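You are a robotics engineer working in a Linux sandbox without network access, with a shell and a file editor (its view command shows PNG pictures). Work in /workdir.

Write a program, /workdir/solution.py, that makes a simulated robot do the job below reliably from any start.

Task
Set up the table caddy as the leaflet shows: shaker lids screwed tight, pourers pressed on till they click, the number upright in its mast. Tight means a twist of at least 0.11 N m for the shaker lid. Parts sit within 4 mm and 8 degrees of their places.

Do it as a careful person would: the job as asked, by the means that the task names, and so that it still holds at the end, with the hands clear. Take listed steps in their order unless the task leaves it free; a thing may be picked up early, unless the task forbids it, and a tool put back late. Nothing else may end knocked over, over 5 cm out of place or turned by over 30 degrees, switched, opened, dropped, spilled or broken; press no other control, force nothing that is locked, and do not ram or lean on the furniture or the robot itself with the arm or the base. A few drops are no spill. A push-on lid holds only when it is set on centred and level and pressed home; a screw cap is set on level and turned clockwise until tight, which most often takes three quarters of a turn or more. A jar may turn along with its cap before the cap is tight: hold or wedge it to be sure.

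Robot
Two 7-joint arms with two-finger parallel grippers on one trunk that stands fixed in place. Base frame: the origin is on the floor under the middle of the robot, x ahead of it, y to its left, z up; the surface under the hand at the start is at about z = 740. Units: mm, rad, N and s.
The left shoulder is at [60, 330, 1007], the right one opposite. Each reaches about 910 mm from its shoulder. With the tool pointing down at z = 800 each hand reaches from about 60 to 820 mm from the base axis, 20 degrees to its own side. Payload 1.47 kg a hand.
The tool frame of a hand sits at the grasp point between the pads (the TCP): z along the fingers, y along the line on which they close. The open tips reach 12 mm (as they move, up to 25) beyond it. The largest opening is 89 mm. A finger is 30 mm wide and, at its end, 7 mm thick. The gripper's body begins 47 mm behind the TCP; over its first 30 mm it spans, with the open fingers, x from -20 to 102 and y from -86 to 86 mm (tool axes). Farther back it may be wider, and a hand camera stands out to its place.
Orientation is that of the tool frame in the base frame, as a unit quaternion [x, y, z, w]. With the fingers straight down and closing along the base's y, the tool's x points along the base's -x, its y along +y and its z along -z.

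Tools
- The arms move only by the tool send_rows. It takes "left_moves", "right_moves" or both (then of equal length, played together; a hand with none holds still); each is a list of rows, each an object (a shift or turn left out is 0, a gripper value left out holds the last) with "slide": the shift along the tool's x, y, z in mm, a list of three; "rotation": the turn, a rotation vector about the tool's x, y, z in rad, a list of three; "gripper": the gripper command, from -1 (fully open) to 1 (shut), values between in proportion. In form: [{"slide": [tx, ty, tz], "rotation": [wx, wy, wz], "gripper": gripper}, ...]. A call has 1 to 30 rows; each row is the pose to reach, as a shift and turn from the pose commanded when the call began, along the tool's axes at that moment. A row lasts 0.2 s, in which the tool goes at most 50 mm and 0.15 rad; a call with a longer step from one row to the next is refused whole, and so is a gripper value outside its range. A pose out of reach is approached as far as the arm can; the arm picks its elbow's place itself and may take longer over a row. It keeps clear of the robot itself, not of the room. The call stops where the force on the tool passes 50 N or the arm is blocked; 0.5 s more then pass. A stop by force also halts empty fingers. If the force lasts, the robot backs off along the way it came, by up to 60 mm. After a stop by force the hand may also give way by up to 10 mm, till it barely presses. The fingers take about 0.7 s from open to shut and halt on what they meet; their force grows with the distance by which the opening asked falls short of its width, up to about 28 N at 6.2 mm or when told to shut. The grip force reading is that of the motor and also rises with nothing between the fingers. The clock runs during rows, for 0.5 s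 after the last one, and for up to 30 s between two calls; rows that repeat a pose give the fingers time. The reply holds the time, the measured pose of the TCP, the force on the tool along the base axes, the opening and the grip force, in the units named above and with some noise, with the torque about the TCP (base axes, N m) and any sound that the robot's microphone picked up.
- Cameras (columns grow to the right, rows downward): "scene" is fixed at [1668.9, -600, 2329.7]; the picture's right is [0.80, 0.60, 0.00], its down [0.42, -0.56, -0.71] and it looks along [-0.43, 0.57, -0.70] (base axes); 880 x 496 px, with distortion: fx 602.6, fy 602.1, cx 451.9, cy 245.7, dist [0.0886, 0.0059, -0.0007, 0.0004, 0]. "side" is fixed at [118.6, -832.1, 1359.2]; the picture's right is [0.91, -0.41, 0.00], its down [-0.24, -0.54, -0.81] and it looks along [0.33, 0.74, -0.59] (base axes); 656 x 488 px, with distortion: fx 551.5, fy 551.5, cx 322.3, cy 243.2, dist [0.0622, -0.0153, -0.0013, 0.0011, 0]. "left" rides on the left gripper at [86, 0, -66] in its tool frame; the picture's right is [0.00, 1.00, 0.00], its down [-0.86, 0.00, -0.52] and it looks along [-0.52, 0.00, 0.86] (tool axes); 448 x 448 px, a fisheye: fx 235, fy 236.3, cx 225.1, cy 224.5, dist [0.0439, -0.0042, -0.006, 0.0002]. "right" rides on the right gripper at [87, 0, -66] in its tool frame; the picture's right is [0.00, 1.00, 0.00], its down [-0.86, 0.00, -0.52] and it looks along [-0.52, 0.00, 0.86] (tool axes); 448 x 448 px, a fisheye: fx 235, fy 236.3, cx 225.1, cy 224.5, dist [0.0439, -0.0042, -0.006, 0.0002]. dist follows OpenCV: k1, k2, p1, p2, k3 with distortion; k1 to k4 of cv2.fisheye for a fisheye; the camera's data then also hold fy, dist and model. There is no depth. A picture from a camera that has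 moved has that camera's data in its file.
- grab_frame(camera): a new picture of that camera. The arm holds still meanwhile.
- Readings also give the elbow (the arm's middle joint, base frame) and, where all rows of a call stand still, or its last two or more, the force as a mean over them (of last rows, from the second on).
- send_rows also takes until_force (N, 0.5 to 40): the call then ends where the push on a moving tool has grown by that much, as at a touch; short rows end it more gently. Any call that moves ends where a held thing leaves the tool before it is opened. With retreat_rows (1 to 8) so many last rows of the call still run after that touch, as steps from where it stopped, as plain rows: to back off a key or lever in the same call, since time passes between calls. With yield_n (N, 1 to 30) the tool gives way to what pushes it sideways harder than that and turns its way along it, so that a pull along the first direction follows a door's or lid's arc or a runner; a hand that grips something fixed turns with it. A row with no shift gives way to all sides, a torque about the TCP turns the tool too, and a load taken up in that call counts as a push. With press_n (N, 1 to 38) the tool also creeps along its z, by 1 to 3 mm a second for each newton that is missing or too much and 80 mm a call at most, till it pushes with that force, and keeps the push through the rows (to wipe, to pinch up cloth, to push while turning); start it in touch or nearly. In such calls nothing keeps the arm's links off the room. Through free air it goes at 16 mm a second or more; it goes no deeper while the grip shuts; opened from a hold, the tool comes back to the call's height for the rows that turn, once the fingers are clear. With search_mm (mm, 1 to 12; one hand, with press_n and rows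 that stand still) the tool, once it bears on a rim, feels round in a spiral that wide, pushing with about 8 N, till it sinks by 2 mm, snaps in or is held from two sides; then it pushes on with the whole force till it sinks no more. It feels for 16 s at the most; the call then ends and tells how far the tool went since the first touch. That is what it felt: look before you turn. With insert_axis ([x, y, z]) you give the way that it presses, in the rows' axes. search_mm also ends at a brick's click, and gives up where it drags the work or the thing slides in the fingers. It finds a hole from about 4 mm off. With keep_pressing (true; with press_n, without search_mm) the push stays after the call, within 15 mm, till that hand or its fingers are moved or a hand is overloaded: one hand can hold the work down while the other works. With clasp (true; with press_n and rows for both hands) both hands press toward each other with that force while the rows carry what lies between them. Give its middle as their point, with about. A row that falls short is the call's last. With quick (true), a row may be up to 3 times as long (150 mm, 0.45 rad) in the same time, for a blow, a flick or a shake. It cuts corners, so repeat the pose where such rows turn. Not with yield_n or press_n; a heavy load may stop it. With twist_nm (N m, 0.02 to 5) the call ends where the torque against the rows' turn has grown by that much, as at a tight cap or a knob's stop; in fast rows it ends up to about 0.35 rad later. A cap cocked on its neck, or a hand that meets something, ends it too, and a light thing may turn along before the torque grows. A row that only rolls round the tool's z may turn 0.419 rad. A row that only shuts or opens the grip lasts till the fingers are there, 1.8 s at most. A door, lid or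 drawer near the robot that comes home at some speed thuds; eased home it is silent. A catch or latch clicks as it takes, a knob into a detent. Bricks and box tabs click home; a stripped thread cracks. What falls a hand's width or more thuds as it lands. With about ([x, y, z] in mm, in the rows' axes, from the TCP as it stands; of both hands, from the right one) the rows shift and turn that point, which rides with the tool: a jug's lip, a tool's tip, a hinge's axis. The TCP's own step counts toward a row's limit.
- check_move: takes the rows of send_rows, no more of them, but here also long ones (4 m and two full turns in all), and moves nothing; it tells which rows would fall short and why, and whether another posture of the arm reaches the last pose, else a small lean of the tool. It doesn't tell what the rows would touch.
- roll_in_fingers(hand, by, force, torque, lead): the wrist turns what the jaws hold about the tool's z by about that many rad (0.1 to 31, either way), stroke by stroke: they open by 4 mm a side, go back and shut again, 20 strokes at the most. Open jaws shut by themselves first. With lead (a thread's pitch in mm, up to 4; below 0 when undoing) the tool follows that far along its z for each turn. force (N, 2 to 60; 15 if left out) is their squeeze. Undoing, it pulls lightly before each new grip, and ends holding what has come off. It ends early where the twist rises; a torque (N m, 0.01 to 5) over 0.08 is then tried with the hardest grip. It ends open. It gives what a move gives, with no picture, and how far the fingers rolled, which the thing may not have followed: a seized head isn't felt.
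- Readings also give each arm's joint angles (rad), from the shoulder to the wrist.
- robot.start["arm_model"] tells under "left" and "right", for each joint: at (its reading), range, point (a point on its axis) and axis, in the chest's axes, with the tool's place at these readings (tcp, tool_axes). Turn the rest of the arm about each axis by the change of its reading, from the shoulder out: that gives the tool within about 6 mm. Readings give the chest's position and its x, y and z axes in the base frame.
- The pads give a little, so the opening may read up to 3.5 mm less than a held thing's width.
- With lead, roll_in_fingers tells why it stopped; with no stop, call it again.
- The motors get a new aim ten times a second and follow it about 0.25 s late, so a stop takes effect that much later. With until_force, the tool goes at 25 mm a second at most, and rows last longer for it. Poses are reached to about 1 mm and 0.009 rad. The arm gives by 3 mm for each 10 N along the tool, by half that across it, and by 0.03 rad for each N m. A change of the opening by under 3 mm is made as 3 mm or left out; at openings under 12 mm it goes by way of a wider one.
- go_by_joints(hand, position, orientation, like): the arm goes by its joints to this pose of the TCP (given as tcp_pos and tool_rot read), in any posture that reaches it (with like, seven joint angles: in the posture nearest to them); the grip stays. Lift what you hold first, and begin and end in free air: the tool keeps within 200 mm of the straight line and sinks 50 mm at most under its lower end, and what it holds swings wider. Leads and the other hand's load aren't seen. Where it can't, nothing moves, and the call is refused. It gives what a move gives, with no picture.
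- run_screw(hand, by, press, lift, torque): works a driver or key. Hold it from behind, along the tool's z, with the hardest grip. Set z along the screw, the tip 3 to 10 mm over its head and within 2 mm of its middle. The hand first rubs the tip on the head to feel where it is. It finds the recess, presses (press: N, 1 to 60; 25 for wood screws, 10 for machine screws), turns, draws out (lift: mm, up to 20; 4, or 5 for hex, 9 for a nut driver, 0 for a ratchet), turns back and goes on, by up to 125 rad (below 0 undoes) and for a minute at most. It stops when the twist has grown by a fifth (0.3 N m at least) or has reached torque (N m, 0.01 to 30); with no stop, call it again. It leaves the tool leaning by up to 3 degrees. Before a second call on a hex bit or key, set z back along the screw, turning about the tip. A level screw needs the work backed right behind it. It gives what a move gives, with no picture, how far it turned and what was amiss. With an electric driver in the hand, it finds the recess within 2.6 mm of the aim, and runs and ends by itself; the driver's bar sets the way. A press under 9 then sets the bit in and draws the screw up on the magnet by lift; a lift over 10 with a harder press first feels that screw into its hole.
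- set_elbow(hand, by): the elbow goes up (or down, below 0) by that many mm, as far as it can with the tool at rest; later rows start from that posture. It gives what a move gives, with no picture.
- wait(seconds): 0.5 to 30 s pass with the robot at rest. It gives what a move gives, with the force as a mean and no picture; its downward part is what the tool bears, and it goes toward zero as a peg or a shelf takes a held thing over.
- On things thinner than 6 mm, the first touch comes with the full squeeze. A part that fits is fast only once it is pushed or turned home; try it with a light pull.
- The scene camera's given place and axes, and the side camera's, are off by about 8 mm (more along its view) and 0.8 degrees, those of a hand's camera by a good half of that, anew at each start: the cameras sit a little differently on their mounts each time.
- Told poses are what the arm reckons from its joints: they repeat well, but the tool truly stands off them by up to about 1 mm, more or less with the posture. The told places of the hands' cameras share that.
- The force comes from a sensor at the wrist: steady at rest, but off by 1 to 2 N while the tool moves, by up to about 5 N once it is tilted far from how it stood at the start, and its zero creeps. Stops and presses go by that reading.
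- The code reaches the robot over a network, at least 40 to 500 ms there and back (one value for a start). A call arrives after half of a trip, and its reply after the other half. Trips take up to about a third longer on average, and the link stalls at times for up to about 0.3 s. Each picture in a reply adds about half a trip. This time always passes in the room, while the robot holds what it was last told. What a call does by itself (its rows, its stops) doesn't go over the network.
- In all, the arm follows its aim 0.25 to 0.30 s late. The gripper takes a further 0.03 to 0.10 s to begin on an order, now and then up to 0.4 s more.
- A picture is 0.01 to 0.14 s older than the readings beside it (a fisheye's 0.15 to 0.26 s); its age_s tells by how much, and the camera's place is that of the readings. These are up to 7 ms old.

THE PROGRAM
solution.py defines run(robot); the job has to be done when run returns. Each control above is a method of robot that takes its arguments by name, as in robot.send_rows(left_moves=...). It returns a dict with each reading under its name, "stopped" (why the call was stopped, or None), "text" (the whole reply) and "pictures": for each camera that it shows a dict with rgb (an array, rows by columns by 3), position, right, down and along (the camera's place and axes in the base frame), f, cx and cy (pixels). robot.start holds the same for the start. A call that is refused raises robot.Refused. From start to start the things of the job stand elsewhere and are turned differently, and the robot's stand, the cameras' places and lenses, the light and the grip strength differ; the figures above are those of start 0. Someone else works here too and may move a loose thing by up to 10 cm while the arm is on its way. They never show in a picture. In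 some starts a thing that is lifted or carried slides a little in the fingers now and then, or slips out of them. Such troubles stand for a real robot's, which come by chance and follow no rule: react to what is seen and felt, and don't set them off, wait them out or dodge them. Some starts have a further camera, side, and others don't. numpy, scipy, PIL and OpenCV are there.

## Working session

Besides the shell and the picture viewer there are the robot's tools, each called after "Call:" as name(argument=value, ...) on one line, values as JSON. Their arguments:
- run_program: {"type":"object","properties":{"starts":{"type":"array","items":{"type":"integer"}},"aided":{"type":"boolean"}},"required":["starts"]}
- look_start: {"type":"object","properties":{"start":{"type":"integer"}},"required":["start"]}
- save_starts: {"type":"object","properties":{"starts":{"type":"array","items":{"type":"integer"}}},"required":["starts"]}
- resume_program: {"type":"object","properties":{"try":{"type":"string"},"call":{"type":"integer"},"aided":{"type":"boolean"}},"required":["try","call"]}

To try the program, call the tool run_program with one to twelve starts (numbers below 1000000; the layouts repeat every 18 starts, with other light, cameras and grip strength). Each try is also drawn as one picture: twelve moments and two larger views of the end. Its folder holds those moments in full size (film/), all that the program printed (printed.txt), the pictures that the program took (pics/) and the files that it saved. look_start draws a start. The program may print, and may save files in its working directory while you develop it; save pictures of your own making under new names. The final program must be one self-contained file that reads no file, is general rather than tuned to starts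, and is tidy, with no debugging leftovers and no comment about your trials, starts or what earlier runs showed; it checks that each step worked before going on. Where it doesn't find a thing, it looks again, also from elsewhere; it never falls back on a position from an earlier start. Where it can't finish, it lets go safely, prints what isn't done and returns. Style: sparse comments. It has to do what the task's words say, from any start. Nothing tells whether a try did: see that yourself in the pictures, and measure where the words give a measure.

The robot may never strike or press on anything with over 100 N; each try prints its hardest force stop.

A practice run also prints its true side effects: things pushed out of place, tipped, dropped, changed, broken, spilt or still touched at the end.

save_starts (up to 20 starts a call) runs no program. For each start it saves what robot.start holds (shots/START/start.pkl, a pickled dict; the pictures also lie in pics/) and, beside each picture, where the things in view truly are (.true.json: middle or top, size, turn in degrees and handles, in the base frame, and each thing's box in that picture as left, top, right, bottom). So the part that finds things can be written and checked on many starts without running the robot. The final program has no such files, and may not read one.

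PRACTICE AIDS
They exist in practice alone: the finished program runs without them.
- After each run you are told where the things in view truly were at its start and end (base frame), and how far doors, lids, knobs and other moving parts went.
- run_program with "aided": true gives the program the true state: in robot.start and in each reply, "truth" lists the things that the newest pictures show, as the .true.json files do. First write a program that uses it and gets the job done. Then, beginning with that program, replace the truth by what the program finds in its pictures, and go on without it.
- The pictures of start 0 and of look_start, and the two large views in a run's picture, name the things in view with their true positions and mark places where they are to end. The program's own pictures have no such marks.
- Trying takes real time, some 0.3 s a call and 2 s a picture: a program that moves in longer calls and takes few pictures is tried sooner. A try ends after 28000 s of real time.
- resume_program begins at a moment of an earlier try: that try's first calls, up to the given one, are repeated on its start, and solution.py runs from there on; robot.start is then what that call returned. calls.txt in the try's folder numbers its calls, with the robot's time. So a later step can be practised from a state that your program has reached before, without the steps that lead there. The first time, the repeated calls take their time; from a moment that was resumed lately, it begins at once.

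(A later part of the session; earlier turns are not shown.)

```bash
cd /workdir && cat n.sh && cat dev/trace.py dev/x5.py dev/build.py && ./n.sh 035 && ls runs | tail -20
```

```text
#!/bin/bash
# n.sh RUN [from [to]] : brief notes; with from: all lines of these calls
for d in /workdir/runs/$1*; do echo "--- $d"
if [ -z "$2" ]; then grep -E "TROUBLE|DROP|Error|REFUSED|end real|== (restage|follow_caddy|grip_again|put_back|lay_down|inspect)" $d/notes.txt | sed 's/TROUBLE //; s/Trouble //' | cut -c1-110 | tr '\n' ';'; echo
elif [ "$2" = s ]; then grep -E "==|TAKE|TROUBLE|DROP|calibrate|Error|no way|REFUSED|end real|stock" $d/notes.txt | grep -vE "== (bring|confirm|clear)" | awk -v a=${3:-0} -v b=${4:-99999} '{n=substr($1,2)+0; if(n>=a&&n<=b)print}' | cut -c1-260
else awk -v a=$2 -v b=${3:-99999} '{n=substr($1,2)+0; if(n>=a&&n<=b)print}' $d/notes.txt | sed 's/the force on the tool changed by as much as was asked.*/FORCE/; s/  */ /g' | cut -c1-200; fi; done
import pickle as _pk, time as _time, traceback as _tb, copy as _cp
np.set_printoptions(precision=1,suppress=True,linewidth=200)
_LOG=[]; _FITS=[]; _F=open('notes.txt','w'); _S={'truth':None,'calls':0,'clock':0}
def note(*a): print(f"[{_S['calls']} {_S['clock']:.0f}s]",*a,file=_F,flush=True)
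class _Proxy:
    def __init__(s,r): s._r=r; s.start=r.start; s.Refused=r.Refused
    def __getattr__(s,n):
        def f(**k):
            try: r=getattr(s._r,n)(**k)
            except s.Refused as e: note('REFUSED',n,str(e)[:200]); raise
            _S['calls']+=1; _S['clock']=r.get('clock',_S['clock'])
            if n=='grab_frame': _S['pic']=r['pictures'][k['camera']]; _S['truth']=r.get('truth')
            elif n=='check_move':
                if 'fall short' in r['text']: note('  check:',r['text'][:260].replace('\n',' '))
            else:
                h='left' if 'left_moves' in k or k.get('hand')=='left' else 'right'; rows=k.get(h+'_moves',[])
                o={a:(np.round(b,2).tolist() if a!='keep_pressing' else b) for a,b in k.items() if not a.endswith('_moves') and a not in('insert_axis','hand')}
                if rows and 'gripper' in rows[0]: o['g']=round(rows[0]['gripper'],2)
                x={a:b for a,b in r.items() if a=='heard' or 'out of reach' in a or 'went since' in a}
                R=Rotation.from_quat(r[h+'_tool_rot']).as_matrix()
                note('   >',h[0],len(rows),o or '',np.array(r[h+'_tcp_pos']),'%.1f %.1f'%(np.degrees(np.arctan2(R[0,1],-R[1,1])),np.degrees(np.arctan2(R[2,0],-R[2,2]))),'F',r[h+'_ft_force'],'Tz',r[h+'_wrist_torque'][2],'w',r[h+'_grip_width'],'j67',r[h+'_joint angles'][5:],(r['stopped'] or '').split('):')[-1][:60],x or '')
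            return r
        return f
def _wrap(cls,name,after=None,before=None):
    f=getattr(cls,name) if cls else globals()[name]
    def g(*a,**k):
        if before: before(*a,**k)
        r=f(*a,**k)
        if after: after(r,*a,**k)
        return r
    setattr(cls,name,g) if cls else globals().__setitem__(name,g)
def _look(v,h):
    v.index=len(_LOG); v.truth=_S['truth']; note('  look',v.index)
    _LOG.append(dict(cam=h.name,tag=_S.get('tag',''),pic=_S['pic'],state={k:x for k,x in h.reply.items() if k not in('pictures','truth','text')},truth=_S['truth'],mount=h.mount.copy(),white=v.white))
_NM={'caddy':'table caddy','holder':'number holder','mast':'number mast','card':'table number card','lid':'shaker lid','herbs':'herb shaker'}
def _err(thing,pos,fr,T):
    n=_NM.get(thing.name,thing.name if thing.kind=='pourer' else thing.name+' '+thing.kind); c=[t for t in T or [] if t['name']==n]
    if not c or thing.kind=='leaflet': return ''
    mid=pos+fr[:,2]*SOLIDS[thing.kind][-1][4]/2; t=min(c,key=lambda t:np.linalg.norm(mid-t['centre']))
    return f"err {mid-t['centre']} tilt {np.degrees(np.arccos(min(1,fr[2,2]))):.1f}/{t['tilt']}"
def _track(r,sc,thing,views,span,yaw=0.,start=None):
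    v=views[-1]; _FITS.append(dict(view=v.index,views=[w.index for w in views],kind=thing.kind,name=thing.name,position=r.position,frame=r.frame,score=r.score,span=span,yaw=yaw,start=(thing.position,thing.frame),things=[(t.name,t.kind,t.position,t.frame) for t in sc.things if t is not thing]))
    if _S.get('quiet'): return
    note('  fit',len(_FITS)-1,thing.name,'v',v.index,span,'score %.2f seen %.2f'%(r.score,r.seen),'d',(r.position-thing.position)@spin(yaw),_err(thing,r.position,r.frame,v.truth))
def _held(r,sc,hand,view):
    _S['quiet']=False; t=hand.held; F=_FITS[-12:]
    note('  HELD',len(_FITS)-11,t.name,'v',view.index,' '.join('%.2f'%f['score'] for f in F[1::2]),'d',(t.position-F[0]['start'][0])@spin(hand.pose[3]),_err(t,t.position,t.frame,view.truth))
_wrap(Scene,'measure_held',_held,lambda *a:_S.update(quiet=True))
_wrap(Hand,'look',_look); _wrap(Scene,'track',_track)
_wrap(None,'calibrate',lambda r,*a:note('calibrate',r[0],r[1],np.round(r[2],2).tolist()))
_wrap(Scene,'take_stock',lambda r,sc,views,c:note('stock',sc.lacking(),' '.join(f"{t.name}{'*' if t.base else ''}{'/%d'%t.pitch if t.pitch else ''}({t.position[0]:.0f},{t.position[1]:.0f})" for t in sc.things)))
_wrap(Worker,'seize',None,lambda s,m:note('TAKE',m.thing.name,m.hand.name,'cost %.1f yaw %.0f lean %.0f set %.0f'%(m.cost,*np.degrees([m.yaw,m.lean,m.set_yaw]))))
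_wrap(Worker,'works',lambda r,s,m,g:r or note('  no way',m.thing.name,m.hand.name,'cost %.1f yaw %.0f lean %.0f set %.0f'%(m.cost,*np.degrees([m.yaw,m.lean,m.set_yaw]))))
for _n in('seat_jar','screw_lid','press_pourer','seat_mast','slot_card','put_down','bring','tighten','confirm','enter_slot','inspect','draw_tight','press_home','clear','restage','put_back','follow_caddy','grip_again','lay_down'):
    if hasattr(Job,_n): _wrap(Job,_n,None,lambda s,*a,_n=_n,**k:(note('==',_n,*[x if isinstance(x,str) else getattr(x,'name','') for x in a]),_S.update(tag=_n)))
_wrap(Job,'twist',lambda r,*a:note('  twist %.3f'%r))
def _tinit(s,*a): Exception.__init__(s,*a); _S['quiet']=False; note('TROUBLE',type(s).__name__,getattr(a[0],'name',a[0]) if a else '')
Trouble.__init__=_tinit
_run=run
def run(robot):
    t=_time.time()
    try: _run(_Proxy(robot))
    except Exception: note(_tb.format_exc()); print('EXC',_tb.format_exc()[-300:])
    finally: note('end real %.0f'%(_time.time()-t)); _pk.dump(_LOG,open('log.pkl','wb')); _pk.dump(_FITS,open('fits.pkl','wb'))
def _which(robot):
    c=[t for t in robot.start['truth'] if t['name']=='table caddy'][0]['centre']
    return min(_CADDY,key=lambda s:np.linalg.norm(np.array(_CADDY[s])-c))
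_TODROP=[]; _RNG=np.random.default_rng(5); _JOB=[]
_follow=Hand.follow
def _dropping(self,poses,**o):
    t=self.held
    if t and _S.get('tag')=='bring' and t.kind in _TODROP and not getattr(_S.get('last'),'kind',0)==-1 and len(poses)>3 and not o and np.linalg.norm((poses[-1]-poses[0])[:2])>60 and _S.get('n',{}).get(t.kind)!=len(_JOB[0].steps()):
        caddy=_JOB[0].scene.get('caddy'); far=[k for k,p in enumerate(poses[:18]) if k>0 and (_OVER or caddy.distance(np.r_[p[:2],750])>55)] or [1]
        k=int(_RNG.choice(far)); _TODROP.remove(t.kind); _S.setdefault('n',{})[t.kind]=len(_JOB[0].steps())
        rows=self.rows(poses[:k+1]); rows[k-1]['gripper']=max(1-2*(self.opening+10)/OPEN,-1); self.held=None; t.base=None
        note('DROP',t.name,poses[k]); self.call(rows); self.call([{}]*3); self.call([{'gripper':1}]); raise Trouble('dropped')
    return _follow(self,poses,**o)
Hand.follow=_dropping
def _run(robot):
    _TODROP.extend(_DROPS.get(_which(robot),())); _JOB.append(Job(robot)); _JOB[0].work()
import glob,sys
def source(extra=(),upto='99'):
    return ''.join(open(f).read() for f in sorted(glob.glob('/workdir/src/*.py')) if f.split('/')[-1][:2]<=upto)+''.join('\n'+open(f).read() for f in extra)
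if __name__=='__main__':
    open('/workdir/solution.py','w').write(source(sys.argv[1:]))
--- /workdir/runs/035_start36
[284 574s] the lid slipped out of the hand;[339 659s] == restage lid ;[339 659s] == restage lid ;[361 731s] == restage lid ;[372 755s] Lost the lid is not where it was;[431 851s] == restage lid ;[431 851s] == restage lid ;[450 918s] == restage lid ;[606 1237s] Lost the caddy is not where it was;[606 1237s] == follow_caddy left;[617 1259s] Lost the caddy is not where it was;[617 1259s] == follow_caddy left;[628 1280s] Lost the caddy is not where it was;[628 1280s] == follow_caddy left;[639 1300s] Lost the caddy is not where it was;[639 1300s] == follow_caddy left;[650 1322s] Lost the caddy is not where it was;[650 1322s] == follow_caddy left;[657 1332s] the place for the pourer does not keep still;[657 1332s] == put_back left;[740 1508s] Lost the caddy is not where it was;[740 1508s] == follow_caddy left;[751 1528s] Lost the caddy is not where it was;[751 1528s] == follow_caddy left;[762 1548s] Lost the caddy is not where it was;[762 1548s] == follow_caddy left;[773 1568s] Lost the caddy is not where it was;[773 1568s] == follow_caddy left;[784 1589s] Lost the caddy is not where it was;[784 1589s] == follow_caddy left;[791 1600s] the place for the pourer does not keep still;[791 1600s] == put_back left;[874 1772s] Lost the caddy is not where it was;[874 1772s] == follow_caddy left;[885 1792s] Lost the caddy is not where it was;[885 1792s] == follow_caddy left;[896 1812s] Lost the caddy is not where it was;[896 1812s] == follow_caddy left;[907 1832s] Lost the caddy is not where it was;[907 1832s] == follow_caddy left;[918 1853s] Lost the caddy is not where it was;[918 1853s] == follow_caddy left;[925 1864s] the place for the pourer does not keep still;[925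 1864s] == put_back left;[1007 2033s] Lost the caddy is not where it was;[1007 2033s] == follow_caddy left;[1018 2054s] Lost the caddy is not where it was;[1018 2054s] == follow_caddy left;[1029 2074s] Lost the caddy is not where it was;[1029 2074s] == follow_caddy left;[1040 2095s] Lost the caddy is not where it was;[1040 2095s] == follow_caddy left;[1051 2114s] Lost the caddy is not where it was;[1051 2114s] == follow_caddy left;[1058 2125s] the place for the pourer does not keep still;[1058 2125s] == put_back left;[1141 2295s] Lost the caddy is not where it was;[1141 2295s] == follow_caddy left;[1152 2316s] Lost the caddy is not where it was;[1152 2316s] == follow_caddy left;[1163 2337s] Lost the caddy is not where it was;[1163 2337s] == follow_caddy left;[1174 2357s] Lost the caddy is not where it was;[1174 2357s] == follow_caddy left;[1185 2378s] Lost the caddy is not where it was;[1185 2378s] == follow_caddy left;[1192 2389s] the place for the pourer does not keep still;[1192 2389s] == put_back left;[1203 2419s] end real 3754;
--- /workdir/runs/035_start37
[416 906s] == restage pourer ;[432 939s] the pourer slipped out of the hand;[488 1035s] == restage pourer ;[551 1191s] == restage pourer ;[619 1387s] the pourer does not go in;[620 1389s] == put_back right;[683 1503s] == restage pourer ;[876 1941s] == inspect;[889 1961s] Lost the card is not where it was;[944 2057s] == restage card ;[944 2057s] == restage card ;[954 2099s] Lost the card is not where it was;[1012 2199s] == restage card ;[1018 2231s] Lost the card is not where it was;[1075 2332s] == restage card ;[1075 2332s] == restage card ;[1084 2372s] Lost the card is not where it was;[1144 2480s] == restage card ;[1144 2480s] == restage card ;[1154 2522s] Lost the card is not where it was;[1160 2535s] end real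 3832;
--- /workdir/runs/035_start38
[146 286s] the lid slipped out of the hand;[353 767s] == restage lid ;[353 767s] == restage lid ;[373 814s] == restage lid ;[513 1126s] == restage pourer ;[580 1271s] == restage pourer ;[600 1317s] the pourer slipped out of the hand;[601 1319s] the left hand has no way there;[602 1322s] the left hand has no way there;[603 1324s] the left hand has no way there;[604 1326s] the left hand has no way there;[605 1328s] the left hand has no way there;[605 1328s] end real 2207;
--- /workdir/runs/035_start39
[463 906s] == restage pourer ;[479 938s] the pourer slipped out of the hand;[535 1020s] == restage pourer ;[540 1053s] the right hand was stopped: stopped in row 7 (right hand): the force on the tool changed by as muc;[598 1142s] == restage pourer ;[604 1188s] the right hand was stopped: stopped in row 10 (right hand): the force on the tool changed by as mu;[660 1274s] == restage pourer ;[666 1320s] the right hand was stopped: stopped in row 7 (right hand): the force on the tool changed by as muc;[723 1408s] == restage pourer ;[731 1453s] Lost the pourer is not where it was;[737 1464s] end real 2297;
--- /workdir/runs/035_start40
[450 996s] == restage pourer ;[571 1245s] == inspect;[586 1273s] end real 2160;
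--- /workdir/runs/035_start41
[441 931s] the pourer does not go in;[442 933s] == put_back left;[503 1035s] == restage pourer ;[564 1179s] == restage pourer ;[688 1439s] == inspect;[703 1468s] end real 2540;
--- /workdir/runs/035_start42
[71 100s] DROP cheese [507.7  20.4 856.4  -1.6  -0. ];[74 105s] dropped;[161 267s] Lost the chili is not where it was;[237 406s] DROP chili [435.1  22.3 910.9  -1.6  -0. ];[240 413s] dropped;[296 494s] == restage chili ;[296 494s] == restage chili ;[320 575s] == restage chili ;[352 575s] == restage chili ;[374 630s] == restage chili ;[473 793s] DROP lid [493.  -94.7 842.7  -1.9   0. ];[476 797s] dropped;[672 1200s] == restage lid ;[672 1200s] == restage lid ;[694 1250s] == restage lid ;[847 1538s] DROP pourer [ 539.7 -192.3  835.     0.4    0.4];[850 1544s] dropped;[1002 1848s] the pourer does not sit in its place;[1056 1927s] == restage pourer ;[1056 1927s] == restage pourer ;[1056 1927s] == restage pourer ;[1056 1927s] no grasp takes the pourer to its place;[1110 2034s] == restage pourer ;[1110 2034s] == restage pourer ;[1110 2034s] == restage pourer ;[1110 2034s] no grasp takes the pourer to its place;[1164 2141s] == restage pourer ;[1164 2141s] == restage pourer ;[1164 2141s] == restage pourer ;[1164 2141s] no grasp takes the pourer to its place;[1219 2248s] == restage pourer ;[1219 2248s] == restage pourer ;[1219 2248s] == restage pourer ;[1219 2248s] no grasp takes the pourer to its place;[1221 2280s] end real 3453;
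--- /workdir/runs/035_start43
[146 268s] DROP lid [ 611.7 -137.3  841.7    0.3    0. ];[149 273s] dropped;[278 574s] DROP lid [ 715.7 -146.5  935.6    0.2    0.4];[281 580s] dropped;[337 672s] == restage lid ;[337 672s] == restage lid ;[356 741s] == restage lid ;[453 944s] == restage lid ;[453 944s] == restage lid ;[478 1003s] == restage lid ;[498 1048s] the lid slipped out of the hand;[571 1206s] DROP lid [506.3 158.6 884.5   0.   -0.1];[574 1211s] dropped;[631 1306s] not found: oil;[685 1430s] == restage lid ;[685 1430s] == restage lid ;[707 1509s] == restage lid ;[954 2036s] DROP mast [ 565.5 -149.3  937.3   -1.1    0. ];[957 2042s] dropped;[1013 2138s] not found: mast;[1068 2248s] not found: mast;[1122 2357s] not found: mast;[1176 2466s] not found: mast;[1178 2488s] end real 3684;
--- /workdir/runs/035_start44
[66 102s] Lost the cheese is not where it was;[410 836s] DROP oil [628.4 176.7 907.9  -1.3   0.4];[413 842s] dropped;[467 926s] == restage oil ;[467 926s] == restage oil ;[467 926s] == restage oil ;[467 926s] == restage oil ;[467 926s] == restage oil ;[467 926s] == restage oil ;[467 926s] no grasp takes the oil to its place;[523 1045s] == restage oil ;[523 1045s] == restage oil ;[523 1045s] == restage oil ;[523 1045s] == restage oil ;[523 1045s] == restage oil ;[523 1045s] == restage oil ;[523 1045s] no grasp takes the oil to its place;[578 1169s] == restage oil ;[578 1169s] == restage oil ;[578 1169s] == restage oil ;[578 1169s] == restage oil ;[578 1169s] == restage oil ;[578 1169s] == restage oil ;[578 1169s] no grasp takes the oil to its place;[632 1288s] == restage oil ;[632 1288s] == restage oil ;[632 1288s] == restage oil ;[632 1288s] == restage oil ;[632 1288s] == restage oil ;[632 1288s] == restage oil ;[632 1288s] no grasp takes the oil to its place;[635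 1324s] end real 2212;
--- /workdir/runs/035_start45

--- /workdir/runs/035_start46
[88 152s] Lost the chili is not where it was;[209 414s] DROP lid [ 575.  -211.5  848.9    1.1   -0. ];[212 419s] dropped;[351 732s] DROP lid [ 473.7 -248.2  839.5    0.6   -0.1];[354 737s] dropped;[484 1022s] == restage lid ;[484 1022s] == restage lid ;[487 1032s] == restage lid ;[487 1032s] == restage lid ;[487 1032s] == restage lid ;[487 1032s] == restage lid ;[487 1032s] no grasp takes the lid to its place;[539 1125s] == restage lid ;[539 1125s] == restage lid ;[541 1160s] == restage lid ;[541 1160s] == restage lid ;[541 1160s] == restage lid ;[541 1160s] == restage lid ;[541 1160s] no grasp takes the lid to its place;[595 1278s] == restage lid ;[595 1278s] == restage lid ;[598 1314s] == restage lid ;[598 1314s] == restage lid ;[598 1314s] == restage lid ;[598 1314s] == restage lid ;[598 1314s] no grasp takes the lid to its place;[651 1418s] == restage lid ;[651 1418s] == restage lid ;[653 1453s] == restage lid ;[653 1453s] == restage lid ;[653 1453s] == restage lid ;[653 1453s] == restage lid ;[653 1453s] no grasp takes the lid to its place;[706 1551s] == restage lid ;[706 1551s] == restage lid ;[709 1588s] == restage lid ;[709 1588s] == restage lid ;[709 1588s] == restage lid ;[709 1588s] == restage lid ;[709 1588s] no grasp takes the lid to its place;[709 1588s] end real 2453;
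--- /workdir/runs/035_start47
[70 103s] DROP cheese [689.8 107.2 850.4   0.4   0.4];[73 108s] dropped;[148 263s] Lost the caddy is not where it was;[148 263s] == follow_caddy right;[160 284s] Lost the caddy is not where it was;[160 284s] == follow_caddy right;[172 307s] Lost the caddy is not where it was;[172 307s] == follow_caddy right;[188 343s] Lost the caddy is not where it was;[194 355s] Lost the caddy is not where it was;[194 355s] == follow_caddy right;[265 506s] the herbs cannot be set down as it is held;[266 508s] == put_back left;[364 698s] == restage lid ;[699 1364s] DROP oil [478.  -42.5 878.5   0.2   0.1];[702 1370s] dropped;[759 1461s] not found: oil;[813 1576s] not found: oil;[868 1688s] not found: oil;[923 1798s] not found: oil;[926 1830s] end real 2952;
032_start3
033_start1
033_start2
033_start3
033_start4
033_start5
033_start7
034_start4
035_start36
035_start37
035_start38
035_start39
035_start40
035_start41
035_start42
035_start43
035_start44
035_start45
035_start46
035_start47
```

```bash
cd /workdir && cat dev/mock.py dev/f.py dev/ed.py; ls dev; ls runs/035_start45 runs/035_start37
```

```text
from h import *
import os,copy
def scenes():
    if os.path.exists('scenes.pkl'): return pickle.load(open('scenes.pkl','rb'))
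    out={}
    for s in STARTS:
        vs,T=survey(s); sc=Scene(); sc.take_stock(vs,fit(vs,caddy_shape,standing(TABLE),find_caddy(vs,COUNTER),(6,6,3*DEG)))
        out[s%18]=[(t.name,t.kind,t.position,t.frame,t.base and t.base.name) for t in sc.things]; print(s,sc.lacking(),flush=True)
    pickle.dump(out,open('scenes.pkl','wb')); return out
class Robot:
    class Refused(Exception): pass
    def __init__(s):
        s.start={'chest position':[0,0,1007],'stopped':None}; s.state=s.start; s.job=None; s.calls=0
        for h,y in(('left',450),('right',-450)): s.state.update({h+'_tcp_pos':[310,y,1050],h+'_tool_rot':Rotation.from_matrix(axes(np.sign(y)*50*DEG,0.)).as_quat(),h+'_grip_width':OPEN,h+'_ft_force':[0,0,0],h+'_wrist_torque':[0,0,0],h+'_joint angles':[0]*7,h+'_elbow':[0,0,2000]})
    def send_rows(s,left_moves=None,right_moves=None,**o):
        h='left' if left_moves else 'right'; rows=left_moves or right_moves; hand=s.job.hands[h=='right']; st=s.state=dict(s.state); s.calls+=1
        p,R=hand.aim; r=rows[-1]; p=p+R@r.get('slide',[0,0,0]); R=R@Rotation.from_rotvec(r.get('rotation',[0,0,0])).as_matrix()
        st[h+'_tcp_pos']=p; st[h+'_tool_rot']=Rotation.from_matrix(R).as_quat()
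        st[h+'_joint angles']=[0]*6+[hand.side*hand.posture(np.r_[p,angles_of(R)[:2]])[2]]
        if 'gripper' in rows[0]: st[h+'_grip_width']=s.width if rows[0]['gripper']==1 else (1-rows[0]['gripper'])/2*OPEN
        return st
    def check_move(s,**k): return {'text':''}
class Mock(Job):
    def __init__(s,things):
        s.robot=Robot(); Job.__init__(s,s.robot); s.robot.job=s; s.log=[]; sc=s.scene
        sc.things=[Thing(*copy.deepcopy(t[:4])) for t in things]
        for t,d in zip(sc.things,things): t.base=d[4] and sc.get(d[4])
        sc.counter=cv2.convexHull(np.float32([t.position[:2] for t in sc.things if t.kind!='leaflet']))
        sc.measure=sc.measure_held=lambda *a,**k:None
        for h in s.hands: h.look=lambda:None
    def seize(s,m): s.robot.width=m.thing.width; s.log.append('%s%d:%.0f(%.1f)'%(m.hand.name[0],m.thing.pitch,m.lean/DEG,m.cost)); Job.seize(s,m)
    def seat(s,thing,base):
        b=s.scene.get(base); thing.base=b; thing.position=b.point(*SEATS[thing.name][base]); thing.frame=b.frame
    def upto(s,name):
        for n,b in [(j,'caddy') for j in SHAKERS]+[('lid',j) for j in SHAKERS]+[(j,'caddy') for j in CRUETS]+[('pourer',j) for j in CRUETS]+[('mast','caddy'),('card','mast')]:
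            t=[t for t in s.scene.things if t.name==n and (t.base is None or t.base.kind=='holder')][0]
            if (n,b)==name: return t
            s.seat(t,b)
MANNER={'shaker':dict(rise=36),'cruet':dict(rise=36),'lid':dict(rise=22,back=40,sweep=6),'pourer':dict(rise=30),'mast':dict(turns=(0,PI),rise=36),'card':dict(turns=(0,PI),rise=32)}
if __name__=='__main__':
    SC=scenes(); rng=np.random.default_rng(int(sys.argv[1]))
    for s in map(int,sys.argv[2:]):
        o=f'{s} '
        for name,pitch in((('chili','caddy'),90),(('lid','herbs'),180),(('vinegar','caddy'),90),(('pourer','vinegar'),116),(('mast','caddy'),90),(('card','mast'),90)):
            job=Mock(SC[s]); t=job.upto(name); a=t.position[:2]; t.base=None; goal=job.goal(*name,**MANNER[t.kind]); t0=time.time()
            for _ in range(200):
                t.position,t.frame=resting(t.kind,pitch)(np.r_[a+rng.uniform(0,1)*(goal.place[:2]-a)+rng.normal(0,35,2),rng.uniform(0,2*PI)])
                pts=np.array([t.point(z=z) for z in np.linspace(0,SOLIDS[t.kind][-1][4],6)])
                if min(x.distance(pts).min() for x in job.scene.but(t))>SOLIDS[t.kind][-1 if t.kind in FLAT else 0][0]+3: break
            try: m=job.fetch([t],goal); job.bring(m.hand,goal,m.set_yaw); r=''
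            except Trouble as e: r='FAIL '+str(e)[:20]
            o+=f"| {t.kind} {' '.join(job.log)} {r} {time.time()-t0:.0f}s "
        print(o,flush=True)
from h import *
def rdir(r): return sorted(glob.glob(f'/workdir/runs/{r}*'))[0]
def load_run(r):
    d=rdir(r); L=pickle.load(open(d+'/log.pkl','rb')); F=pickle.load(open(d+'/fits.pkl','rb')); return L,F
def rview(L,i):
    e=L[i]; v=mkview(e,{e['cam']:e['mount']}); v.white=e['white']; v.index=i; return v
def scene_of(f):
    sc=Scene(); sc.things=[Thing(*t) for t in f['things']]; t=Thing(f['name'],f['kind'],*f['start']); sc.things.append(t); return sc,t
def showfit(L,f,size=200,zoom=2,raw=False,pos=None,fr=None):
    v=rview(L,f['view']); pos=f['position'] if pos is None else pos; fr=f['frame'] if fr is None else fr
    e=placed(shape_of(f["kind"],Thing("",f["kind"],pos,fr).pitch)((v.eye-pos)@fr),pos,fr); sc,t=scene_of(f); ok=~sc.hidden(t)(e[:,0],v)&v.colours(e[:,0])[1]
    return crop(v,e[:,0].mean(0),size,zoom,[] if raw else [(e[ok,0],(255,0,255)),(e[~ok,0],(0,160,255))])
if __name__=='__main__':
    r,size,zoom,cols,*idx=sys.argv[1:]; L,F=load_run(r); ims=[]
    for i in idx:
        raw=i.endswith('r'); k=int(i.rstrip('r')); ims.append(label(showfit(L,F[k],int(size),int(zoom),raw),f"{k} {F[k]['name']} {F[k]['score']:.2f}"))
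    mont(ims,int(cols))
def sub(p,a,b,new):
    p='/workdir/'+p; s=open(p).read(); i=s.index(a); j=s.index(b,i) if b else len(s); open(p,'w').write(s[:i]+new+s[j:])
def rep(p,a,b):
    p='/workdir/'+p; s=open(p).read(); assert s.count(a)==1,(p,a,s.count(a)); open(p,'w').write(s.replace(a,b))
B,V,FI,MO,FD,H,S,P,M,J,T='src/10_base.py src/20_view.py src/25_fit.py src/30_models.py src/35_find.py src/40_hand.py src/50_scene.py src/60_plan.py src/70_moves.py src/80_job.py dev/trace.py'.split()
ba.py
build.py
cam.py
crops.py
data.py
e1.py
e10.py
e11.py
e12.py
e13.py
e14.py
e15.py
e16.py
e17.py
e18.py
e2.py
e3.py
e4.py
e5.py
e6.py
e7.py
e8.py
e9.py
ed.py
f.py
h.py
m1.py
m2.py
mock.py
mounts.pkl
mounts_ba.pkl
moved.py
plot_layouts.py
scenes.pkl
setlib.py
sets.py
starts.py
survey.py
t_all.py
t_ba.py
t_cal.py
t_jar.py
t_lid.py
t_plan.py
t_rz.py
t_stock.py
trace.py
x1.py
x2.py
x3.py
x4.py
x5.py
xlib.py
runs/035_start37:
calls.txt
film
film.png
fits.pkl
log.pkl
notes.txt
pics
printed.txt
solution.py

runs/035_start45:
calls.txt
film
film.png
notes.txt
pics
printed.txt
solution.py
```

```bash
cd /workdir && cat runs/035_start45/printed.txt; tail -5 runs/035_start45/notes.txt; tail -5 runs/035_start45/calls.txt; ./n.sh 035_start37 s 560 960; ./n.sh 035_start37 850 892
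```

```text
[53 73s]    > r 3 {'until_force': 12} [ 599.8 -299.4  999.4] -79.8 10.0 F [0.1, -0.1, -0.2] Tz 0.0 w 88.7 j67 [1.234, 1.6]  
[54 73s]   look 11
[56 76s]    > r 10  [ 560.  -359.5 1009.5] -134.8 0.1 F [0.0, 0.0, 0.0] Tz -0.01 w 88.7 j67 [1.237, 2.295]  
[57 76s]   look 12
[57 76s] calibrate [ 2.5 -1.6  0.  -0.1  0.6  0.2] [671.9 -42.    4.7] [0.19, 0.16, 0.24, 0.2, 0.25, 0.27]
53 73.2 s send_rows
54 73.3 s grab_frame
55 73.5 s check_move
56 76.1 s send_rows
57 76.2 s grab_frame
--- /workdir/runs/035_start37
[563 1218s] == put_down right  
[572 1236s] TAKE pourer right cost 1.6 yaw 260 lean 48 set -90
[619 1387s] TROUBLE Trouble the pourer does not go in
[620 1389s] == put_back right
[683 1503s] stock [] caddy(628,-36) leaflet(804,17) holder(706,-309) cheese*(593,32) herbs*(593,-105) chili*(593,-36) vinegar*(665,-104) oil*(663,32) mast*(722,-267) card*(692,-347) lid*(593,-105) lid*(593,32) lid*(593,-36) pourer*(664,31) pourer/116(561,-323)
[683 1503s] == press_pourer vinegar
[683 1503s] == restage pourer 
[684 1503s] TAKE pourer right cost 0.8 yaw 82 lean -24 set 80
[695 1554s] == put_down right  
[704 1571s] TAKE pourer right cost 1.6 yaw 260 lean 48 set -90
[728 1621s] == press_home pourer
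[748 1660s] == seat_mast mast
[749 1660s] TAKE mast right cost 1.6 yaw 70 lean 16 set 90
[773 1711s] == slot_card card
[774 1711s] TAKE card right cost 2.1 yaw 70 lean 16 set -270
[791 1746s] == enter_slot right   
[813 1796s] == enter_slot right   
[835 1845s] == enter_slot right   
[857 1894s] == enter_slot right   
[876 1941s] == inspect
[889 1961s] TROUBLE Lost the card is not where it was
[944 2057s] stock [] caddy(628,-36) leaflet(804,18) holder(706,-309) cheese*(593,32) herbs*(593,-105) chili*(593,-36) vinegar*(665,-103) oil*(663,32) mast*(662,-36) lid*(593,-105) lid*(593,32) lid*(593,-36) pourer*(664,32) pourer*(665,-104) card/90(690,-568)
[944 2057s] == slot_card card
[944 2057s] == restage card 
[944 2057s] == restage card 
[945 2057s] TAKE card right cost 3.2 yaw 180 lean -16 set 20
[954 2099s] TROUBLE Lost the card is not where it was
--- /workdir/runs/035_start37
[850 1882s] > r 17 {'until_force': 2} [665.4 -46.2 954. ] 87.4 30.2 F [-0.9, 0.1, 0.5] Tz -0.08 w 2.8 j67 [0.962, -1.292] FORCE
[851 1884s] > r 5 [665.2 -46.2 975.9] 87.2 30.4 F [-1.0, 0.1, -0.1] Tz -0.1 w 2.8 j67 [1.011, -1.274] 
[851 1884s] == bring right 
[853 1886s] > r 3 [664.4 -46.5 996. ] 87.1 30.3 F [-1.0, 0.0, -0.1] Tz -0.09 w 2.8 j67 [1.061, -1.255] 
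[854 1888s] > r 4 [663.7 -40.5 996. ] 87.5 16.1 F [-0.6, 0.1, -0.1] Tz -0.05 w 2.8 j67 [1.255, -1.084] 
[855 1891s] > r 8 {'until_force': 12} [663.6 -40.1 968.2] 87.5 16.2 F [-0.4, 0.3, 0.0] Tz -0.03 w 2.8 j67 [1.178, -1.094] 
[856 1891s] look 112
[856 1891s] HELD 429 card v 112 0.83 0.83 0.63 0.78 0.61 0.58 d [0. 0.3 0.4] err [-0.1 -0.2 0.2] tilt 0.2/0
[856 1891s] fit 440 caddy v 112 (12, 12, 0, 0, 0, 4) score 0.69 seen 0.31 d [ 0.1 -0.4 0. ] err [ 0.2 -0.3 0. ] tilt 0.0/0
[856 1891s] fit 441 caddy v 112 (2.5, 2.5, 2.5, 0, 0, 0.6666666666666666) score 0.70 seen 0.31 d [ 0.1 -0.4 0.4] err [ 0.3 -0.3 0.4] tilt 0.0/0
[856 1891s] fit 442 mast v 112 (0, 5, 0, 0, 0, 6) score 0.47 seen 0.50 d [ 0. -2.3 0. ] err [-4. -1.6 0.5] tilt 0.0/0
[856 1891s] fit 443 mast v 112 (0.0, 2.5, 2.5, 0, 0, 1.0) score 0.54 seen 0.50 d [ 0. -2.3 -4.7] err [-4. -1.6 -4.2] tilt 0.0/0
[857 1894s] > r 3 [661. -40.4 967.7] 83.5 16.2 F [-0.4, 0.1, -0.1] Tz -0.03 w 2.8 j67 [1.138, -1.028] 
[857 1894s] == enter_slot right 
[858 1896s] > r 4 [660.3 -46.5 967.7] 83.5 29.7 F [-0.8, 0.2, 0.0] Tz -0.08 w 2.8 j67 [0.939, -1.222] 
[859 1898s] > r 5 [660.4 -46.5 959.3] 83.5 29.7 F [-0.8, -0.3, 0.1] Tz -0.07 w 2.8 j67 [0.922, -1.227] 
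[860 1901s] > r 17 {'until_force': 2} [660.6 -46.2 953.7] 83.5 29.7 F [-0.9, -0.2, 0.6] Tz -0.07 w 2.8 j67 [0.909, -1.232] FORCE
[861 1903s] > r 4 [660.2 -47.2 967.4] 83.5 30.2 F [-1.0, -0.2, -0.2] Tz -0.1 w 2.8 j67 [0.937, -1.229] 
[862 1905s] > r 5 [660. -47. 959.3] 83.5 30.2 F [-0.9, 0.1, -0.1] Tz -0.09 w 2.8 j67 [0.92, -1.236] 
[863 1908s] > r 17 {'until_force': 2} [659.6 -47.2 953.8] 83.6 30.1 F [-0.9, -0.4, 0.5] Tz -0.08 w 2.8 j67 [0.906, -1.241] FORCE
[864 1910s] > r 4 [662.4 -47.2 967.3] 83.5 30.2 F [-0.9, -0.1, -0.2] Tz -0.09 w 2.8 j67 [0.942, -1.227] 
[865 1912s] > r 5 [662.8 -47.1 959.1] 83.5 30.2 F [-1.0, -0.2, -0.1] Tz -0.08 w 2.8 j67 [0.925, -1.234] 
[866 1915s] > r 17 {'until_force': 2} [662. -47.2 954. ] 83.6 30.1 F [-0.8, -0.1, 0.5] Tz -0.08 w 2.8 j67 [0.911, -1.239] FORCE
[867 1917s] > r 4 [658.9 -45.8 967.5] 83.5 30.2 F [-0.8, 0.1, -0.3] Tz -0.07 w 2.8 j67 [0.934, -1.229] 
[868 1919s] > r 5 [658.7 -45.8 959.3] 83.5 30.2 F [-1.1, -0.2, 0.0] Tz -0.09 w 2.8 j67 [0.916, -1.234] 
[869 1923s] > r 17 {'until_force': 2} [659.3 -45.8 947.1] 83.5 30.2 F [-0.9, 0.2, -0.2] Tz -0.09 w 2.8 j67 [0.89, -1.244] 
[870 1929s] > r 22 {'until_force': 5} [659.4 -51.4 944.4] 83.7 20.3 F [-0.5, 0.0, 0.1] Tz -0.04 w 2.8 j67 [1.007, -1.112] 
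[871 1932s] > r 9 {'until_force': 5} [659.5 -47.3 943. ] 83.8 16.1 F [-0.2, 0.3, -0.3] Tz -0.02 w 2.8 j67 [1.07, -1.051] 
[872 1935s] > r 16 {'until_force': 3} [661. -42. 936.5] 83.7 16.3 F [-0.6, 0.1, 0.9] Tz -0.05 w 2.8 j67 [1.052, -1.047] FORCE
[872 1935s] == confirm right 
[873 1937s] > r 3 [661.3 -42.4 936.6] 83.8 16.2 F [-0.5, 0.2, 2.1] Tz -0.03 w 2.8 j67 [1.066, -1.047] 
[874 1938s] > r 1 {'g': 0.62} [660.9 -42.5 935.6] 83.9 16.1 F [-0.5, 0.2, -0.3] Tz -0.04 w 16.8 j67 [1.065, -1.047] 
[875 1941s] > r 6 [661. -43.1 979.9] 83.8 16.2 F [-0.3, 0.3, 0.0] Tz -0.03 w 16.8 j67 [1.178, -1.035] 
[876 1941s] look 113
[876 1941s] fit 444 caddy v 113 (6, 6, 0, 0, 0, 4) score 0.65 seen 0.30 d [-0.3 -0.3 0. ] err [-0. -0. 0.] tilt 0.0/0
[876 1941s] fit 445 caddy v 113 (2.5, 2.5, 2.5, 0, 0, 0.6666666666666666) score 0.65 seen 0.30 d [-0.2 -0.3 0.4] err [ 0. -0.1 0.4] tilt 0.0/0
[876 1941s] fit 446 card v 113 (4, 4, 0, 0, 0, 4) score 0.37 seen 0.62 d [2. 3.8 0. ] err [ 30.8 -20.6 110. ] tilt 0.0/40
[876 1941s] == inspect
[878 1944s] > r 4 [ 660.9 -43.3 1015.3] 83.8 16.2 F [-0.5, 0.1, -0.3] Tz -0.05 w 16.8 j67 [1.278, -1.021] 
[879 1948s] > r 14 [ 540. -36.4 1019.9] -0.1 10.0 F [0.5, 0.1, -0.1] Tz -0.02 w 16.8 j67 [1.115, 0.667] 
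[880 1950s] > r 1 {'g': -1.0} [ 540.2 -36.3 1019.7] -0.1 10.0 F [0.6, 0.1, -0.3] Tz -0.02 w 88.8 j67 [1.115, 0.667] 
[882 1953s] > r 8 [ 540.1 -126.8 1020. ] 40.0 9.8 F [0.1, 0.1, -0.2] Tz -0.02 w 88.8 j67 [1.047, -0.337] 
[883 1953s] look 114
[885 1957s] > r 8 [ 540.3 -36.3 1019.5] -0.0 9.9 F [0.5, 0.0, -0.2] Tz -0.02 w 88.8 j67 [1.115, 0.663] 
[886 1957s] look 115
[888 1961s] > r 8 [ 540. 53.4 1019.3] -39.9 10.1 F [1.0, 0.2, 0.0] Tz -0.03 w 88.8 j67 [1.401, 1.522] 
[889 1961s] look 116
[889 1961s] fit 447 caddy v 116 (12, 12, 0, 0, 0, 4) score 0.67 seen 1.04 d [0.1 0. 0. ] err [ 0.1 -0.2 0. ] tilt 0.0/0
[889 1961s] fit 448 caddy v 116 (2.5, 2.5, 2.5, 0, 0, 0.6666666666666666) score 0.66 seen 1.04 d [ 0.1 0. -0.3] err [ 0. -0.2 -0.3] tilt 0.0/0
[889 1961s] fit 449 card v 114 (4, 4, 0, 0, 0, 4) score 0.29 seen 2.08 d [-0.7 -4.5 0. ] err [ 28.1 -29. 110. ] tilt 0.0/40
[889 1961s] TROUBLE Lost the card is not where it was
[889 1961s] == clear
[891 1969s] > r 22 [ 310.6 -450.9 1052. ] -49.9 0.1 F [0.4, 0.4, -0.1] Tz -0.03 w 88.8 j67 [1.489, 0.714] 
```

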